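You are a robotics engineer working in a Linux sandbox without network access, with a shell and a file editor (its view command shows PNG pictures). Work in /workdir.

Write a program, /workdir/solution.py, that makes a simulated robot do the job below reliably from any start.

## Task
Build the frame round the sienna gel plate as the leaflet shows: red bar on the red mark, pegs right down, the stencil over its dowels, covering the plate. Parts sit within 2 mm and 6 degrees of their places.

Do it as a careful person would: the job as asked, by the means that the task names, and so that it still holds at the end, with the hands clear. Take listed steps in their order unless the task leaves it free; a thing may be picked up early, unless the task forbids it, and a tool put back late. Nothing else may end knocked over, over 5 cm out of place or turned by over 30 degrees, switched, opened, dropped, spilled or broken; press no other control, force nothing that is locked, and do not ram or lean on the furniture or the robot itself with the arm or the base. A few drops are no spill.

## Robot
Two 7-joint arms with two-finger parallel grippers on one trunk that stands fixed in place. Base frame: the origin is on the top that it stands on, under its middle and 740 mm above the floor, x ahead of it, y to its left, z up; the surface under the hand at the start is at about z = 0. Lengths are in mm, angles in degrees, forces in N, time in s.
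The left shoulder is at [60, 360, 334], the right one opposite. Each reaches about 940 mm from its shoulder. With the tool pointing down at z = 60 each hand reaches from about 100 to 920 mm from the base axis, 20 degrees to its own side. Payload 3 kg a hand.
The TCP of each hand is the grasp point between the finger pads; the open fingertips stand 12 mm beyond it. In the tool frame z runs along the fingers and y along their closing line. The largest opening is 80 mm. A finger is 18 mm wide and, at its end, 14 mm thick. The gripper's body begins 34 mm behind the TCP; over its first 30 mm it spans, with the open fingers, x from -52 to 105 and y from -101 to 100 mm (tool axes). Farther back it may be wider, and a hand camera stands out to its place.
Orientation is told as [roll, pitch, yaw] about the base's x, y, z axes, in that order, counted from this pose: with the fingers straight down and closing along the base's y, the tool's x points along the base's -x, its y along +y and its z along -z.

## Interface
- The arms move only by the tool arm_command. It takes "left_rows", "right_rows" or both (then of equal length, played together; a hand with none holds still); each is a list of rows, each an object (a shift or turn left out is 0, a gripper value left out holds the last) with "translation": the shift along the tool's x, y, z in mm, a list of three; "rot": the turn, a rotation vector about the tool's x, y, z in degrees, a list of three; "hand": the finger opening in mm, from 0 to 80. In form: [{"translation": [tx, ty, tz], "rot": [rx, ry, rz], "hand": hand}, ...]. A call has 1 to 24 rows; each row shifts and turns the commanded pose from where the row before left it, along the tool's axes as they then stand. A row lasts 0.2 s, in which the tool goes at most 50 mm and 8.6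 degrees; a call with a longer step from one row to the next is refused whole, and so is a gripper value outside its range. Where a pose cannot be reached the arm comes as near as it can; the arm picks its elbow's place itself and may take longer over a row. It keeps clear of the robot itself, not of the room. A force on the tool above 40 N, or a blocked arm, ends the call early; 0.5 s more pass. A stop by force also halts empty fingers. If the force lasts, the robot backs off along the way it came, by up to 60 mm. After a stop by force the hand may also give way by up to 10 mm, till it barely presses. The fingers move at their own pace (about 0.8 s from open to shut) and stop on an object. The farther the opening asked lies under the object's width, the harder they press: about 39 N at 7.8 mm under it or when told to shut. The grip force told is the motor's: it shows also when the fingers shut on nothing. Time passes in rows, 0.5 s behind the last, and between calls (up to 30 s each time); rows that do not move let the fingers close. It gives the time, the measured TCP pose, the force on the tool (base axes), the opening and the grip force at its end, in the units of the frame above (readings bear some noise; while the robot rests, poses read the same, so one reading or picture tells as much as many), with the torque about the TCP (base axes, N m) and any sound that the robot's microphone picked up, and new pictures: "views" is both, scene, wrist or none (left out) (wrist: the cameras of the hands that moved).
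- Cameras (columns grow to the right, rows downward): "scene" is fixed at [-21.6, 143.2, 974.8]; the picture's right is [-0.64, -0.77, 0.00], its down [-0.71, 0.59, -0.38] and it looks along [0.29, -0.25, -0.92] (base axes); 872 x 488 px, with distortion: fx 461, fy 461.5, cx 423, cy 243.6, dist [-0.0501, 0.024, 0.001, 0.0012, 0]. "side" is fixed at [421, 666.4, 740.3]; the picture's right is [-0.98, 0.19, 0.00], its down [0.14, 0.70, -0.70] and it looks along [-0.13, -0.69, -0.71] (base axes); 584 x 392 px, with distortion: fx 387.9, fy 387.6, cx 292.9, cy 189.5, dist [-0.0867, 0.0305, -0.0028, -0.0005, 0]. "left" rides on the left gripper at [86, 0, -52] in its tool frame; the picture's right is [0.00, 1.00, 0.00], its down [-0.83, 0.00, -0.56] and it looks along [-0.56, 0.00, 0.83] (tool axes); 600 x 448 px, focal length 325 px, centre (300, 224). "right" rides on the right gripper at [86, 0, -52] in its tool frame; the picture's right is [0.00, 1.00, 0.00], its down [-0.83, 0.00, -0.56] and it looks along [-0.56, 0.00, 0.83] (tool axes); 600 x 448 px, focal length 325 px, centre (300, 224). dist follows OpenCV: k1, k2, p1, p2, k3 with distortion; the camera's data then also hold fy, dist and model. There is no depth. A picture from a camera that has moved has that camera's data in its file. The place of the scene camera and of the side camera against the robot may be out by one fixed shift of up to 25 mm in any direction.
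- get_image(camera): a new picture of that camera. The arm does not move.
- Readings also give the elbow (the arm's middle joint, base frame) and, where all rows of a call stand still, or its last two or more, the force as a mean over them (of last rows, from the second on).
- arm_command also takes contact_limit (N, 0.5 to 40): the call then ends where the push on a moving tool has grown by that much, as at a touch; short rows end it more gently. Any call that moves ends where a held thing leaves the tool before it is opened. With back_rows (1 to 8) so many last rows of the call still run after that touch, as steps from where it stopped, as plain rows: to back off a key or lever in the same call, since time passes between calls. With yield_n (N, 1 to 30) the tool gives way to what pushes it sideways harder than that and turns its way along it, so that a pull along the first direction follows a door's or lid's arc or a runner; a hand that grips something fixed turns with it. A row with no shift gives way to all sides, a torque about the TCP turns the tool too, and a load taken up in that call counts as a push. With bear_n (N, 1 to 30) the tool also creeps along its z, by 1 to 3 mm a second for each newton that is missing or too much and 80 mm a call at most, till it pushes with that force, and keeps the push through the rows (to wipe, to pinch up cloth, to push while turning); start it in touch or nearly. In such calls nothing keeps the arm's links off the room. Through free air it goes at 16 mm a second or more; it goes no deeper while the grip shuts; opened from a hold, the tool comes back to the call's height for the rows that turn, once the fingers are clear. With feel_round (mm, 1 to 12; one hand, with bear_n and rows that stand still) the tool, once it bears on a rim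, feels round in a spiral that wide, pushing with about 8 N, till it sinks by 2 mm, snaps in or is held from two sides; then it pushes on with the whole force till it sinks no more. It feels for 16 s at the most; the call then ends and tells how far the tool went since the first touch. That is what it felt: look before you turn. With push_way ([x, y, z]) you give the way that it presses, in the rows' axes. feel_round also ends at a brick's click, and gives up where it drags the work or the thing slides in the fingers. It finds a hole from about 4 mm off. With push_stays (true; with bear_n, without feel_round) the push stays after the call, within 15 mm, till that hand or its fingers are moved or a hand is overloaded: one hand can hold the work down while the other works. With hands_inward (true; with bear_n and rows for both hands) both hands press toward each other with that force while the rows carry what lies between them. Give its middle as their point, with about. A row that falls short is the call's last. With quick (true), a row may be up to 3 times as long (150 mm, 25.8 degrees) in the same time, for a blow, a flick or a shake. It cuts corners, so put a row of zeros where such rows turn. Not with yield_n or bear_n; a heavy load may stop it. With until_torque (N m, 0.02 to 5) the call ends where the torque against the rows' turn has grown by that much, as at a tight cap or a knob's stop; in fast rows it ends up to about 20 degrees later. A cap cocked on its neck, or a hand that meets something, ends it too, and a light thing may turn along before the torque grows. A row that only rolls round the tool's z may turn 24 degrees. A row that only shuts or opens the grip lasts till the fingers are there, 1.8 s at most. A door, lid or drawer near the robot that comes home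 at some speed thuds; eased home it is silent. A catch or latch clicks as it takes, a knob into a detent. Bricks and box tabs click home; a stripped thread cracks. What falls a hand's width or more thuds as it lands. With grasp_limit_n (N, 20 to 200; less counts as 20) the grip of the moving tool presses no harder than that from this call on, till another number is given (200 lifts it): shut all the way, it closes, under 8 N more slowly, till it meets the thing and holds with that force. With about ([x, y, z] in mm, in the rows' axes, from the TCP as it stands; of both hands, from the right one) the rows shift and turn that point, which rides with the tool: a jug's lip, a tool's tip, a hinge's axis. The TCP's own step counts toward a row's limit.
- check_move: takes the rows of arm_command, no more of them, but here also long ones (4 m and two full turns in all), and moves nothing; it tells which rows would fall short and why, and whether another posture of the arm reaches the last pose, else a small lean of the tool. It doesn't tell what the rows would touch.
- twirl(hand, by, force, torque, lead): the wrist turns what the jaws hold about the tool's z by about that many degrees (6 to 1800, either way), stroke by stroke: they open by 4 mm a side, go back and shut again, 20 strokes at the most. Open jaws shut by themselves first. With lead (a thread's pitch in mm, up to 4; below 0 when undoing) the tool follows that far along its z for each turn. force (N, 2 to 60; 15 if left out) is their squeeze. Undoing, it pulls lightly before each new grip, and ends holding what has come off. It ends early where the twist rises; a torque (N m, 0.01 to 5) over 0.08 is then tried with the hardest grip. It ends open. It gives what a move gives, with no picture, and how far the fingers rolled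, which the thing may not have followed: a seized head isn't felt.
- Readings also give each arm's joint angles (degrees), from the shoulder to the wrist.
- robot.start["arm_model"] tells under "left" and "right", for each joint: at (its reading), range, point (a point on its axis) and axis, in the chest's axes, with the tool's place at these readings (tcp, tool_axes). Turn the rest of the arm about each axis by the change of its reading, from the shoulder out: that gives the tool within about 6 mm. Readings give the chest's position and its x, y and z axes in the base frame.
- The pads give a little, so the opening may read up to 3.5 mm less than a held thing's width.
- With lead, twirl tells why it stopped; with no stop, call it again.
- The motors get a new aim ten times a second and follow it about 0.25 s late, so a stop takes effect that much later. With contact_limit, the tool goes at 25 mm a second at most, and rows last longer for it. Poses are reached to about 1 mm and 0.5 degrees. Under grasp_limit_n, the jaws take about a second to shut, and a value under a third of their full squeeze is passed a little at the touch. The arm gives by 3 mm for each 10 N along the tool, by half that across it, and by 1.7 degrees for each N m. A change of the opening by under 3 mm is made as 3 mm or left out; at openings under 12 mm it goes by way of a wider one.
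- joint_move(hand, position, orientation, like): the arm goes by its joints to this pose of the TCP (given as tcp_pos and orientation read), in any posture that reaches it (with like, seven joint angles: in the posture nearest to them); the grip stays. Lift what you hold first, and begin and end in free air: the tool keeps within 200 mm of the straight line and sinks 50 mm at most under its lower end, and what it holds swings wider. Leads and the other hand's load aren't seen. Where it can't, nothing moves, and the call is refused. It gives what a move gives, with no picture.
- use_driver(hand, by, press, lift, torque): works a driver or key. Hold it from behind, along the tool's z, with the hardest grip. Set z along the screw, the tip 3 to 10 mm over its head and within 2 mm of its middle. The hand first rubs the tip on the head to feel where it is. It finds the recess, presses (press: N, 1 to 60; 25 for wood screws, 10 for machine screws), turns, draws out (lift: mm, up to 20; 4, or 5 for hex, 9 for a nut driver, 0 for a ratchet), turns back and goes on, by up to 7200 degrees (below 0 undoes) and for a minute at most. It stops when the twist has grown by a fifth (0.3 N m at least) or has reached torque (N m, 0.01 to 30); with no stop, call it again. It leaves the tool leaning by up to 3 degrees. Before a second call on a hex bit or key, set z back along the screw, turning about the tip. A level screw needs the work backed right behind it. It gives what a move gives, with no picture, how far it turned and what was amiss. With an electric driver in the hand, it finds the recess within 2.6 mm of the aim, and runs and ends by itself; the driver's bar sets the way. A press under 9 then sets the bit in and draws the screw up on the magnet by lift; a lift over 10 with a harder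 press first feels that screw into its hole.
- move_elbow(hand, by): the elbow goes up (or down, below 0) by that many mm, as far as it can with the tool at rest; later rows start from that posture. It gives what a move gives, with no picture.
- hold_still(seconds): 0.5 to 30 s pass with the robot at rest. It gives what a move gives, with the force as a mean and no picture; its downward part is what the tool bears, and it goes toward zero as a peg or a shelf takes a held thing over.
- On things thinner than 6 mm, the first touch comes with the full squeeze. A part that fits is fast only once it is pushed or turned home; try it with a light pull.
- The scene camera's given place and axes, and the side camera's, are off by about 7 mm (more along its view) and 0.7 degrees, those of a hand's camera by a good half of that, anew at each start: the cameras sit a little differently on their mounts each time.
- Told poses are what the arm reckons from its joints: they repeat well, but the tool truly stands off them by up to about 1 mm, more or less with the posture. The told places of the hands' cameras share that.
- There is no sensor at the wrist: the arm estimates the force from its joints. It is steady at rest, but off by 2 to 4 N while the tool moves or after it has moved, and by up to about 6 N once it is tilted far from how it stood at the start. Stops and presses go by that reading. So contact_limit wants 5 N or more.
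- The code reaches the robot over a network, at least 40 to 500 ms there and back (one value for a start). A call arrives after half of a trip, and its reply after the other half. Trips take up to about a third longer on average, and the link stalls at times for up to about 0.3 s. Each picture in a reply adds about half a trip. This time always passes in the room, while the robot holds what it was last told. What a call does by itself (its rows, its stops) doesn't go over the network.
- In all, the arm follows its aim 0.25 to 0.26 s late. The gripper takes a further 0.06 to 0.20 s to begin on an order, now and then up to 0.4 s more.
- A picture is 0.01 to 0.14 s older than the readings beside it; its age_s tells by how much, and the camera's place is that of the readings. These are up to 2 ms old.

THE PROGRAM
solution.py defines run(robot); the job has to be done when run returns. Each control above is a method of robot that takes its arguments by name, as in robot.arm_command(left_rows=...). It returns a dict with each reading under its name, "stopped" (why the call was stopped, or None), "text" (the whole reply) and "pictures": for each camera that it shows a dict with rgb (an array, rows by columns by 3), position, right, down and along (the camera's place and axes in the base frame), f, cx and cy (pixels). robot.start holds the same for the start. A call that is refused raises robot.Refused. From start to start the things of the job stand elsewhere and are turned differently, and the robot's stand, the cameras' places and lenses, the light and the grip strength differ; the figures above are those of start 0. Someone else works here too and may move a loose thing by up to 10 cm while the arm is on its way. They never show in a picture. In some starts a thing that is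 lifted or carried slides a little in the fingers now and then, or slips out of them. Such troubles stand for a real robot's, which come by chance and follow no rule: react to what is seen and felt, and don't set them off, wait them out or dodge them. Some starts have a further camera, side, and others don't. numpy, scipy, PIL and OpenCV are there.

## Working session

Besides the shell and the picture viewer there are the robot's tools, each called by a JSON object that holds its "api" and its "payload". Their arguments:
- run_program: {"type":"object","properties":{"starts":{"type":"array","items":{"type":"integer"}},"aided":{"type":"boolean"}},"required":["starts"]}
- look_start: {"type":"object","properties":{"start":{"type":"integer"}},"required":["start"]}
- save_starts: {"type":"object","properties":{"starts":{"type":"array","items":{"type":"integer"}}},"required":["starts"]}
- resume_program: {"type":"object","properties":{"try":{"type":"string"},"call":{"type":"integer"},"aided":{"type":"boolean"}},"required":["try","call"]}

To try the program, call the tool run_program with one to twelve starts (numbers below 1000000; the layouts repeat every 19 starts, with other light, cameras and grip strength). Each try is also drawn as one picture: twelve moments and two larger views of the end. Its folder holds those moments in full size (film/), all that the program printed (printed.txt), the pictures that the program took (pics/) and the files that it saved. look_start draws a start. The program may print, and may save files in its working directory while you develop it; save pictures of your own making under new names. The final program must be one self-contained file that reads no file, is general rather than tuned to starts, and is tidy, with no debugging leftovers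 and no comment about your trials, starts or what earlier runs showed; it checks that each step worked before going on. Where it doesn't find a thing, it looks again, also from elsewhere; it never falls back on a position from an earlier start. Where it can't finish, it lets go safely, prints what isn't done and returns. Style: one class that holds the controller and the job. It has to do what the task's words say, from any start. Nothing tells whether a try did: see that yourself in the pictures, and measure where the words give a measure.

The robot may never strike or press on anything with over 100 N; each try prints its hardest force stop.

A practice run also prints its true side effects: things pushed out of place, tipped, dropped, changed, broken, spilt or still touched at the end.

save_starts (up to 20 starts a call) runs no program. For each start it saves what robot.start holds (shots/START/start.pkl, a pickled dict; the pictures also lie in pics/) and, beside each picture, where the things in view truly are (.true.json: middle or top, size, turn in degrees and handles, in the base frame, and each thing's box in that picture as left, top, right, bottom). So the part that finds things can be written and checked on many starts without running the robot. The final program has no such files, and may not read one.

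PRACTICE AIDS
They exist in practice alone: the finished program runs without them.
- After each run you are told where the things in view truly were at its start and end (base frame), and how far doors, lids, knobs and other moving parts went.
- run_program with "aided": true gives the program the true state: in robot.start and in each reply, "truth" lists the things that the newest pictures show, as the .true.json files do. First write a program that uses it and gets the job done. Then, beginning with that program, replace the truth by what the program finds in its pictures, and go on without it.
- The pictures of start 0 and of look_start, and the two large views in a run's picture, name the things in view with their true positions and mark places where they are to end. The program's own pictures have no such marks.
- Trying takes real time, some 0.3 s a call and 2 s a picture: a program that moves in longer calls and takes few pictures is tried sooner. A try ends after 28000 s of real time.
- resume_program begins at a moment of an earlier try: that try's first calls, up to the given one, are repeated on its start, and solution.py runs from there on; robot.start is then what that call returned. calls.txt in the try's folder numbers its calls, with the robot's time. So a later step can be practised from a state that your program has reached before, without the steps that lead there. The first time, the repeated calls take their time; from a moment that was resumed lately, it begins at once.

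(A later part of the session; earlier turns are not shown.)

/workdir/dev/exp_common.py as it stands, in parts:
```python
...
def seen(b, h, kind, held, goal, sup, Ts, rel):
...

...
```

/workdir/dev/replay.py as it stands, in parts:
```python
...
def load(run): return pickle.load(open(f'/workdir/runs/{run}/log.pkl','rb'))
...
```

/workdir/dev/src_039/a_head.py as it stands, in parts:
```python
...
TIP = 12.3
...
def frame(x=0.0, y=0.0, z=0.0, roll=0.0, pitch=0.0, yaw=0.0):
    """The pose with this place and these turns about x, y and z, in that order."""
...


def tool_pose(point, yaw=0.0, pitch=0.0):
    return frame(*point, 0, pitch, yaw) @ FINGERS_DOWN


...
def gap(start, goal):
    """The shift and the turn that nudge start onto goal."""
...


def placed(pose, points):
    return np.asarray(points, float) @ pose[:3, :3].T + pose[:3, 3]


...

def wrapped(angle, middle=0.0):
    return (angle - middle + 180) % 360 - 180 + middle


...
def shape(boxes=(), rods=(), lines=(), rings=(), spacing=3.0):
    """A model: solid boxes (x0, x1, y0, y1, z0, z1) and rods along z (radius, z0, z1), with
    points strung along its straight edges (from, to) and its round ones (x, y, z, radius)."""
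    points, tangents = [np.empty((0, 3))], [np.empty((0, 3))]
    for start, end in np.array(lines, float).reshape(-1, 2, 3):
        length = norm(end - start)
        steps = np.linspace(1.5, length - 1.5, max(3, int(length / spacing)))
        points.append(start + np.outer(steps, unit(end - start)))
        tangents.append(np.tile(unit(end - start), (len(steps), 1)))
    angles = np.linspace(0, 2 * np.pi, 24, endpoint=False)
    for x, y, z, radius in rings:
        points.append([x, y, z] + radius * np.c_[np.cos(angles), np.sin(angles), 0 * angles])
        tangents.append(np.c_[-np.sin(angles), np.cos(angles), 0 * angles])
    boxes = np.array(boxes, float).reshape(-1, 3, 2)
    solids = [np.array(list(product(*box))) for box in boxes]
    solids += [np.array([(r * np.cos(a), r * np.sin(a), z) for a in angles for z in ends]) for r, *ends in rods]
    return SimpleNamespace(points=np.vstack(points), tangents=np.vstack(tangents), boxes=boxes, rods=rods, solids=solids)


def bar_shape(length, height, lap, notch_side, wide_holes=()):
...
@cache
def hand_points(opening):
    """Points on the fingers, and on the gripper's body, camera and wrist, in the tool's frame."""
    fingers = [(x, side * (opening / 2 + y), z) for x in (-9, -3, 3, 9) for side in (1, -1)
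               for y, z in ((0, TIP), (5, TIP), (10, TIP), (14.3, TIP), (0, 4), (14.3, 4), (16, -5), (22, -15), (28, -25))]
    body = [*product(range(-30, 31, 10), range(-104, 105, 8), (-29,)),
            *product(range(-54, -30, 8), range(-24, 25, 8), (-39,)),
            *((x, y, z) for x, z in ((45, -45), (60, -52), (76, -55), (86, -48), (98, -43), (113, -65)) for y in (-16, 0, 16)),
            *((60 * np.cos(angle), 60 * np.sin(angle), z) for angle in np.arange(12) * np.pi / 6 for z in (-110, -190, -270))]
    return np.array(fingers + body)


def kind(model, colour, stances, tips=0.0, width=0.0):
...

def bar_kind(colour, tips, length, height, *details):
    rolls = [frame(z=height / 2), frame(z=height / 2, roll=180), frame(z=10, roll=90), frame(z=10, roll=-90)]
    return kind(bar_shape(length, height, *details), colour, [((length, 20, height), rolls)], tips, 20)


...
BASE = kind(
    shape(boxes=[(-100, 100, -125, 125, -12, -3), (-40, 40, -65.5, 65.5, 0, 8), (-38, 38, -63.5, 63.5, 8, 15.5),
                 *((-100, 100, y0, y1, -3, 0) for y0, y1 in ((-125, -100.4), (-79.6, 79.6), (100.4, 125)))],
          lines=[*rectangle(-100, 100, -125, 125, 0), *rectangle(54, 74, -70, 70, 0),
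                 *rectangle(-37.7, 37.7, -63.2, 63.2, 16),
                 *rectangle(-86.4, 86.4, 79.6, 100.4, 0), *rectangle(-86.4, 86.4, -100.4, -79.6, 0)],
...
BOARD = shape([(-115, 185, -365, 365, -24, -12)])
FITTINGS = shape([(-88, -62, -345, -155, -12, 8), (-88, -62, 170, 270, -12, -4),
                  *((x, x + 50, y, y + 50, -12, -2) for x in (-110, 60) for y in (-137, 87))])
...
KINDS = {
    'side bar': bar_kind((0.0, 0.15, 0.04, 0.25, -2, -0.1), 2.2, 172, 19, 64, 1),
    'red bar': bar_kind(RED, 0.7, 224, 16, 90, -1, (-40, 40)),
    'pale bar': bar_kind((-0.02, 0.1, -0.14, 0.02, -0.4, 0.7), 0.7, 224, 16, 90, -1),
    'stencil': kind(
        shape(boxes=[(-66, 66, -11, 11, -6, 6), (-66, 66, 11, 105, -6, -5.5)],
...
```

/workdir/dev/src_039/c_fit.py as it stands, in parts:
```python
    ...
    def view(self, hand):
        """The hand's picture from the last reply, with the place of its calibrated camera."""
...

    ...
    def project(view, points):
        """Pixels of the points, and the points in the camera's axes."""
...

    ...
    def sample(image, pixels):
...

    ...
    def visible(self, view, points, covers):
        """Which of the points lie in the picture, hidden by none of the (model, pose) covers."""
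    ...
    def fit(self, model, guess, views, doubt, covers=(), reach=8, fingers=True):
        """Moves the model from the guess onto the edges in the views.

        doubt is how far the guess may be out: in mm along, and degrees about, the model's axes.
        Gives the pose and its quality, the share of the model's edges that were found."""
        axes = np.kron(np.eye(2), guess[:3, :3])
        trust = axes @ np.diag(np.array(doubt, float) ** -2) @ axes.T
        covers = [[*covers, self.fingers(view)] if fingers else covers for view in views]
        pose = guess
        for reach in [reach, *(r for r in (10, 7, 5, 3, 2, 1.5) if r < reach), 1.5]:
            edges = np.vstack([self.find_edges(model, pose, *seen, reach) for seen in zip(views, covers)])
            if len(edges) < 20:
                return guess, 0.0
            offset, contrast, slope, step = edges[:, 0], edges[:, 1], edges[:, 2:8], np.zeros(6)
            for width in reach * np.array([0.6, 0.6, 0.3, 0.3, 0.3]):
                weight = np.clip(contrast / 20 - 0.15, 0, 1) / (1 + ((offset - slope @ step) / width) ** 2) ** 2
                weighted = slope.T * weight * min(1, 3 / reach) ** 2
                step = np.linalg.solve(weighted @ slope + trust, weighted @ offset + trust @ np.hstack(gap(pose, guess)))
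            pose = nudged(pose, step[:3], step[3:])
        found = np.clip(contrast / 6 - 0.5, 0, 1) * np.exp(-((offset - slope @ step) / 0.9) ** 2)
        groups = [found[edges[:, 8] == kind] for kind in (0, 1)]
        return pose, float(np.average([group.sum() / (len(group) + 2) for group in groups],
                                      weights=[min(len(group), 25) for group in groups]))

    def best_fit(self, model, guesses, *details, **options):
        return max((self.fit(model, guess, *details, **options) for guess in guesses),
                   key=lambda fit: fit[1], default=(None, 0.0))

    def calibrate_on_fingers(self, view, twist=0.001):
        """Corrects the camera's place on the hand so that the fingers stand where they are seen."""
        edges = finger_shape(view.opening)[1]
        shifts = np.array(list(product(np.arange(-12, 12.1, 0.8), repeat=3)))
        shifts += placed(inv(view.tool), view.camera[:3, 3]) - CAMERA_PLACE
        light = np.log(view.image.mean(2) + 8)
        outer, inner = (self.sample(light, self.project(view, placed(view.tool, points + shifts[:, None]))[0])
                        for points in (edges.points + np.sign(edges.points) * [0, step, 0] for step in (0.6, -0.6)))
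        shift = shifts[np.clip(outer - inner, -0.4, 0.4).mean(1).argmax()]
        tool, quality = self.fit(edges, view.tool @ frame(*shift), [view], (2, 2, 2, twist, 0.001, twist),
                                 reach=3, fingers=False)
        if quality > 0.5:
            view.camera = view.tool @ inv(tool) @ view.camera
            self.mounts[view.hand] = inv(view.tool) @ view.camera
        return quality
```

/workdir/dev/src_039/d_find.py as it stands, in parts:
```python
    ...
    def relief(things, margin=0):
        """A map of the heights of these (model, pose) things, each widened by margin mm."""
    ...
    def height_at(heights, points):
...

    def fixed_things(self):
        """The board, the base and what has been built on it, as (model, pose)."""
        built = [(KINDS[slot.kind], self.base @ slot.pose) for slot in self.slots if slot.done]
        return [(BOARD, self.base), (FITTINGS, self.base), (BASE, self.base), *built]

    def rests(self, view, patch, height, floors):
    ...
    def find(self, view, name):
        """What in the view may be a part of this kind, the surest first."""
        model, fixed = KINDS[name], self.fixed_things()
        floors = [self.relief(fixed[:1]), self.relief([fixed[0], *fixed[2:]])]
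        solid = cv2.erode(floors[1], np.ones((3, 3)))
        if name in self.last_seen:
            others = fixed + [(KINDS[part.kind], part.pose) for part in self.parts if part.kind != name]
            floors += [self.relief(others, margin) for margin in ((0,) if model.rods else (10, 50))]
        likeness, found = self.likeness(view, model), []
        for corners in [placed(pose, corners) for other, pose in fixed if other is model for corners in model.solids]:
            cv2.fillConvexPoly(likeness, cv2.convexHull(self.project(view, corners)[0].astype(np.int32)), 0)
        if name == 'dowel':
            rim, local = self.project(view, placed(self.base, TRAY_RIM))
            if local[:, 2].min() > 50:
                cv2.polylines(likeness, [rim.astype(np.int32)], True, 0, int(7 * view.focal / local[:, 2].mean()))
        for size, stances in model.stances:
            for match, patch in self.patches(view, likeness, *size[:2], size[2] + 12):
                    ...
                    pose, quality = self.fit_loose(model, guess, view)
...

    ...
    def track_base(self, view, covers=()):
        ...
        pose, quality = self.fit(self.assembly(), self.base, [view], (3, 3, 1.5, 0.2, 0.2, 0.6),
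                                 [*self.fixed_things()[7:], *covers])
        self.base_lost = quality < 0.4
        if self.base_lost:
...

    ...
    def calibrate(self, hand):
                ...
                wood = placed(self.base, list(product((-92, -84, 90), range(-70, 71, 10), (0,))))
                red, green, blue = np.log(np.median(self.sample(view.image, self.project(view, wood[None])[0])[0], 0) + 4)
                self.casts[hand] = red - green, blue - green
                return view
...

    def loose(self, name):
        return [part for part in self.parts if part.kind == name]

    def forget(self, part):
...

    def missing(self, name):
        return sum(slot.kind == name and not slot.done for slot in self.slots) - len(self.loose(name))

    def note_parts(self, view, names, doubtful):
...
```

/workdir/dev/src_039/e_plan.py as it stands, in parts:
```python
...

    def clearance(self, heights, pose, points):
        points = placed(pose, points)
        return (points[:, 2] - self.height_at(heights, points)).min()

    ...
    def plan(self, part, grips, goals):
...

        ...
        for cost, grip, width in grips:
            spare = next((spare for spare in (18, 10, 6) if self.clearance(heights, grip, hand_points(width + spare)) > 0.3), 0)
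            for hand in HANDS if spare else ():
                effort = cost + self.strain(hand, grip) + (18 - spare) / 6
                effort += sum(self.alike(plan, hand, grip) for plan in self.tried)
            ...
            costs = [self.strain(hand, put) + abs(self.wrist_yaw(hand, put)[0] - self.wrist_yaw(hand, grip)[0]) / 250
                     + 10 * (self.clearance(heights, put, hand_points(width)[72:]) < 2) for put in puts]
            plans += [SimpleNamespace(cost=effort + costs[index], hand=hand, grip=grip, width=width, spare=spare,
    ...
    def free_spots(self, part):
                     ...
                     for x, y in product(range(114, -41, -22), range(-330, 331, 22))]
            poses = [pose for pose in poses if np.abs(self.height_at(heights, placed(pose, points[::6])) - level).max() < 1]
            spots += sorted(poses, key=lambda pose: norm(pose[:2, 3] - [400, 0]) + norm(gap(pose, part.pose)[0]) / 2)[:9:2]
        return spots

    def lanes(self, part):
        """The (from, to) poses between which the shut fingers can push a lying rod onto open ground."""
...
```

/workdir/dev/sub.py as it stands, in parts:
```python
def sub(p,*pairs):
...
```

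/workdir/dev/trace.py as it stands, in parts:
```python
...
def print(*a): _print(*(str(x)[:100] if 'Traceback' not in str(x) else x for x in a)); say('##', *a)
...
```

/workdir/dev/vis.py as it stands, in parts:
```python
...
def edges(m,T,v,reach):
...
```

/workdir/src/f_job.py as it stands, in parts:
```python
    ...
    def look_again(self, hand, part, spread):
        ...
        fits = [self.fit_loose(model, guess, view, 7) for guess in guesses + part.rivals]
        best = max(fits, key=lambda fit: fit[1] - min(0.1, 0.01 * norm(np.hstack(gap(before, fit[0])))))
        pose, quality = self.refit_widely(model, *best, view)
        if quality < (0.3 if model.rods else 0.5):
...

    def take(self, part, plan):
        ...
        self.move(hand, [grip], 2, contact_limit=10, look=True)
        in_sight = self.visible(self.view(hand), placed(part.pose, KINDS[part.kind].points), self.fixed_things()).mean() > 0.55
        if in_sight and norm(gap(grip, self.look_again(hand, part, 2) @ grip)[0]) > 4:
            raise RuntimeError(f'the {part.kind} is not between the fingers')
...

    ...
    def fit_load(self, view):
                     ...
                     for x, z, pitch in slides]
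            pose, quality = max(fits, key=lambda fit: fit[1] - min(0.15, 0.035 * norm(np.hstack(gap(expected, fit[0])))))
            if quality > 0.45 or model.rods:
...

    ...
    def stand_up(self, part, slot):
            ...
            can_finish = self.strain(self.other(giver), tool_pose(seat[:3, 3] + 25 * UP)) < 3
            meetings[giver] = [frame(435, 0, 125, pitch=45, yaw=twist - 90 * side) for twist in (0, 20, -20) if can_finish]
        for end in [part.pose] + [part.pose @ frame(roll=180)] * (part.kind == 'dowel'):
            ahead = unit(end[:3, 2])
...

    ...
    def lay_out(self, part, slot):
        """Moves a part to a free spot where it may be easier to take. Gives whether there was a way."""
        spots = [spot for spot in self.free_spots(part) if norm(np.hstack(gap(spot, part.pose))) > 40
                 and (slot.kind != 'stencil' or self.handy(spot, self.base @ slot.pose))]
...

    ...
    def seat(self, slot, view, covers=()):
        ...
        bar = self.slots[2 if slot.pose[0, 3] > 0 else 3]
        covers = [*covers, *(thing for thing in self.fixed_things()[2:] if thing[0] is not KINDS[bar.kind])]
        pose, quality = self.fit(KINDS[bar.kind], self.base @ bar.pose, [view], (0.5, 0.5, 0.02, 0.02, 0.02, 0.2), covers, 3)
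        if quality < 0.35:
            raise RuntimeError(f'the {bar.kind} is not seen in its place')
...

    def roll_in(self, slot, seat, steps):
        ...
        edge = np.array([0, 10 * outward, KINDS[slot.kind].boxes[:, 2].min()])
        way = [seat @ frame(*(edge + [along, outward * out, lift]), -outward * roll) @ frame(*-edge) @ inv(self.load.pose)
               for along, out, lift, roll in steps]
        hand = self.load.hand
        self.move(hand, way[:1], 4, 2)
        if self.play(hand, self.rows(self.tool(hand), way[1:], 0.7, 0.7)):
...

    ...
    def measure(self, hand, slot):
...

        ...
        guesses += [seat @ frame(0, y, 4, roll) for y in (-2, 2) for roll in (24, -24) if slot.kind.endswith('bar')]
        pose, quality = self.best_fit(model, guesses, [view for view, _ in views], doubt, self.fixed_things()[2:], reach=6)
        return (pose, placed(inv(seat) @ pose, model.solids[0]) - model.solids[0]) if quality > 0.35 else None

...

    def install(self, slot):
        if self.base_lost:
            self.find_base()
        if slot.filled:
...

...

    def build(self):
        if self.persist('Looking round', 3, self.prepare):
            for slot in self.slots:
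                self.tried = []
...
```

```bash
cd /workdir && python - <<'E'
import sys; sys.path.insert(0,'dev')
from sub import sub
sub('src/a_head.py',
('''    return SimpleNamespace(points=np.vstack(points), tangents=np.vstack(tangents), boxes=boxes, rods=rods, solids=solids)
''','''    return SimpleNamespace(points=np.vstack(points), tangents=np.vstack(tangents),
                           boxes=boxes, rods=rods, solids=solids)
'''),
('''@cache
def hand_points(opening):
    """Points on the fingers, and on the gripper's body, camera and wrist, in the tool's frame."""
    fingers = [(x, side * (opening / 2 + y), z) for x in (-9, -3, 3, 9) for side in (1, -1)
               for y, z in ((0, TIP), (5, TIP), (10, TIP), (14.3, TIP), (0, 4), (14.3, 4), (16, -5), (22, -15), (28, -25))]
    body = [*product(range(-30, 31, 10), range(-104, 105, 8), (-29,)),
            *product(range(-54, -30, 8), range(-24, 25, 8), (-39,)),
            *((x, y, z) for x, z in ((45, -45), (60, -52), (76, -55), (86, -48), (98, -43), (113, -65)) for y in (-16, 0, 16)),
            *((60 * np.cos(angle), 60 * np.sin(angle), z) for angle in np.arange(12) * np.pi / 6 for z in (-110, -190, -270))]
    return np.array(fingers + body)
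''','''@cache
def body_points():
    """Points on the gripper's body, camera and wrist, in the tool's frame."""
    camera = (45, -45), (60, -52), (76, -55), (86, -48), (98, -43), (113, -65)
    wrist = [(60 * np.cos(angle), 60 * np.sin(angle)) for angle in np.arange(12) * np.pi / 6]
    return np.array([*product(range(-30, 31, 10), range(-104, 105, 8), (-29,)),
                     *product(range(-54, -30, 8), range(-24, 25, 8), (-39,)),
                     *((x, y, z) for x, z in camera for y in (-16, 0, 16)),
                     *((x, y, z) for x, y in wrist for z in (-110, -190, -270))])


@cache
def hand_points(opening):
    """Points on the whole hand with its fingers this far open, in the tool's frame."""
    outline = (0, TIP), (5, TIP), (10, TIP), (14.3, TIP), (0, 4), (14.3, 4), (16, -5), (22, -15), (28, -25)
    fingers = [(x, side * (opening / 2 + y), z) for x in (-9, -3, 3, 9) for side in (1, -1) for y, z in outline]
    return np.vstack([fingers, body_points()])
'''),
('''def tool_pose(point, yaw=0.0, pitch=0.0):
''','''def tool_pose(point, yaw=0.0, pitch=0.0):
    """The tool at this point, turned from the pose with its fingers straight down."""
'''),
('''def placed(pose, points):
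''','''def placed(pose, points):
    """Points that are told in the pose's axes, in the axes that the pose is told in."""
'''),
('''def wrapped(angle, middle=0.0):
''','''def wrapped(angle, middle=0.0):
    """The same angle, within half a turn of the middle."""
'''),
('''def bar_kind(colour, tips, length, height, *details):
''','''def bar_kind(colour, tips, length, height, *details):
    """A kind of bar, which can rest on any of its long faces."""
'''))
sub('src/c_fit.py',
('''                step = np.linalg.solve(weighted @ slope + trust, weighted @ offset + trust @ np.hstack(gap(pose, guess)))
''','''                pull = weighted @ offset + trust @ np.hstack(gap(pose, guess))
                step = np.linalg.solve(weighted @ slope + trust, pull)
'''),
('''        groups = [found[edges[:, 8] == kind] for kind in (0, 1)]
''','''        groups = [found[edges[:, 8] == lengthwise] for lengthwise in (0, 1)]
'''),
('''    def best_fit(self, model, guesses, *details, **options):
''','''    def best_fit(self, model, guesses, *details, **options):
        """The best of the fits that begin at these guesses."""
'''),
('''        """Corrects the camera's place on the hand so that the fingers stand where they are seen."""
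''','''        """Corrects the camera's place on the hand so that the fingers stand where they are seen.

        twist is how far, in degrees, its turn may be out. Gives the quality of the fit."""
'''))
sub('src/d_find.py',
('''    def fixed_things(self):
        """The board, the base and what has been built on it, as (model, pose)."""
        built = [(KINDS[slot.kind], self.base @ slot.pose) for slot in self.slots if slot.done]
        return [(BOARD, self.base), (FITTINGS, self.base), (BASE, self.base), *built]
''','''    def seated(self, slots):
        """Those parts of these slots that are in place, as (model, pose)."""
        return [(KINDS[slot.kind], self.base @ slot.pose) for slot in slots if slot.done]

    def work(self):
        """The base and what has been built on it, as (model, pose)."""
        return [(BASE, self.base), *self.seated(self.slots)]

    def fixed_things(self):
        """The board with its racks and the work, as (model, pose)."""
        return [(BOARD, self.base), (FITTINGS, self.base), *self.work()]
'''),
('''        floors = [self.relief(fixed[:1]), self.relief([fixed[0], *fixed[2:]])]
''','''        floors = [self.relief([(BOARD, self.base), *things]) for things in ([], self.work())]
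'''),
("[*self.fixed_things()[7:], *covers])","[*self.seated(self.slots[4:]), *covers])"),
('''                red, green, blue = np.log(np.median(self.sample(view.image, self.project(view, wood[None])[0])[0], 0) + 4)
''','''                colours = self.sample(view.image, self.project(view, wood[None])[0])[0]
                red, green, blue = np.log(np.median(colours, 0) + 4)
'''),
('''    def loose(self, name):
''','''    def loose(self, name):
        """The known parts of this kind that are not in place yet."""
'''),
('''    def missing(self, name):
''','''    def missing(self, name):
        """How many parts of this kind are still to be found."""
'''))
sub('src/e_plan.py',
('''    def clearance(self, heights, pose, points):
''','''    def clearance(self, heights, pose, points):
        """How far the lowest of these points of the tool stays above the relief."""
'''),
('''            spare = next((spare for spare in (18, 10, 6) if self.clearance(heights, grip, hand_points(width + spare)) > 0.3), 0)
''','''            spare = next((spare for spare in (18, 10, 6)
                          if self.clearance(heights, grip, hand_points(width + spare)) > 0.3), 0)
'''),
("hand_points(width)[72:]","body_points()"),
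('''            poses = [pose for pose in poses if np.abs(self.height_at(heights, placed(pose, points[::6])) - level).max() < 1]
            spots += sorted(poses, key=lambda pose: norm(pose[:2, 3] - [400, 0]) + norm(gap(pose, part.pose)[0]) / 2)[:9:2]
''','''            poses = [pose for pose in poses
                     if np.abs(self.height_at(heights, placed(pose, points[::6])) - level).max() < 1]
            poses.sort(key=lambda pose: norm(pose[:2, 3] - [400, 0]) + norm(gap(pose, part.pose)[0]) / 2)
            spots += poses[:9:2]
'''))
sub('src/f_job.py',
('''        in_sight = self.visible(self.view(hand), placed(part.pose, KINDS[part.kind].points), self.fixed_things()).mean() > 0.55
        if in_sight and norm(''','''        shown = self.visible(self.view(hand), placed(part.pose, KINDS[part.kind].points), self.fixed_things())
        if shown.mean() > 0.55 and norm('''),
('''        best = max(fits, key=lambda fit: fit[1] - min(0.1, 0.01 * norm(np.hstack(gap(before, fit[0])))))
''','''        best = max(fits, key=lambda fit: fit[1] - min(0.1, 0.01 * distance(before, fit[0])))
'''),
("min(0.15, 0.035 * norm(np.hstack(gap(expected, fit[0])))))","min(0.15, 0.035 * distance(expected, fit[0])))"),
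("if norm(np.hstack(gap(spot, part.pose))) > 40","if distance(spot, part.pose) > 40"),
('''            meetings[giver] = [frame(435, 0, 125, pitch=45, yaw=twist - 90 * side) for twist in (0, 20, -20) if can_finish]
''','''            twists = (0, 20, -20) if can_finish else ()
            meetings[giver] = [frame(435, 0, 125, pitch=45, yaw=twist - 90 * side) for twist in twists]
'''),
('''        covers = [*covers, *(thing for thing in self.fixed_things()[2:] if thing[0] is not KINDS[bar.kind])]
        pose, quality = self.fit(KINDS[bar.kind], self.base @ bar.pose, [view], (0.5, 0.5, 0.02, 0.02, 0.02, 0.2), covers, 3)
''','''        model, play = KINDS[bar.kind], (0.5, 0.5, 0.02, 0.02, 0.02, 0.2)
        covers = [*covers, *(thing for thing in self.work() if thing[0] is not model)]
        pose, quality = self.fit(model, self.base @ bar.pose, [view], play, covers, 3)
'''),
('''        way = [seat @ frame(*(edge + [along, outward * out, lift]), -outward * roll) @ frame(*-edge) @ inv(self.load.pose)
               for along, out, lift, roll in steps]
        hand = self.load.hand
''','''        hand, hold = self.load.hand, frame(*-edge) @ inv(self.load.pose)
        way = [seat @ frame(*(edge + [along, outward * out, lift]), -outward * roll) @ hold
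               for along, out, lift, roll in steps]
'''),
("[view for view, _ in views], doubt, self.fixed_things()[2:], reach=6)","[view for view, _ in views], doubt, self.work(), reach=6)"),
('''    def install(self, slot):
''','''    def install(self, slot):
        """Does one step of the leaflet: fetches the part, puts it in and checks it."""
'''),
('''    def build(self):
''','''    def build(self):
        """Does the steps in their order, as far as they work, and takes the hands away."""
'''))
sub('src/a_head.py',
('''def placed(pose, points):
''','''def distance(start, goal):
    """How far two poses are apart, with a degree counted as a millimetre."""
    return norm(np.hstack(gap(start, goal)))


def placed(pose, points):
'''))
E
python dev/build.py final; awk 'length>120{print FILENAME":"FNR": "$0}' src/*.py; grep -n "distance" src/*.py | cut -c1-120
python - <<'E'
import ast,re
s=open('/workdir/solution.py').read(); t=ast.parse(s)
names=[n.name for n in ast.walk(t) if isinstance(n,ast.FunctionDef)]
print('unused:',[n for n in names if len(re.findall(r'\b'+n+r'\b',s))<2])
print('nodoc:',[n.name for n in ast.walk(t) if isinstance(n,ast.FunctionDef) and not ast.get_docstring(n)])
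print('classes',[n.name for n in ast.walk(t) if isinstance(n,ast.ClassDef)])
E
python dev/build.py dev dev/trace.py
```

```text
1412 lines
src/a_head.py:61:def distance(start, goal):
src/f_job.py:9:        best = max(fits, key=lambda fit: fit[1] - min(0.1, 0.01 * distance(before, fit[0])))
src/f_job.py:63:            pose, quality = max(fits, key=lambda fit: fit[1] - min(0.15, 0.035 * distance(expected, fit[
src/f_job.py:141:        spots = [spot for spot in self.free_spots(part) if distance(spot, part.pose) > 40
unused: ['__init__']
nodoc: ['raised', 'unit', 'heading', 'rectangle', 'run', '__init__', 'tool', 'opening', 'force', 'other', 'rise', 'set_fingers', 'holds', 'at', 'sample', 'fingers', 'height_at', 'forget', 'out', 'risk', 'rank']
classes ['FrameBuilder']
1485 lines
```

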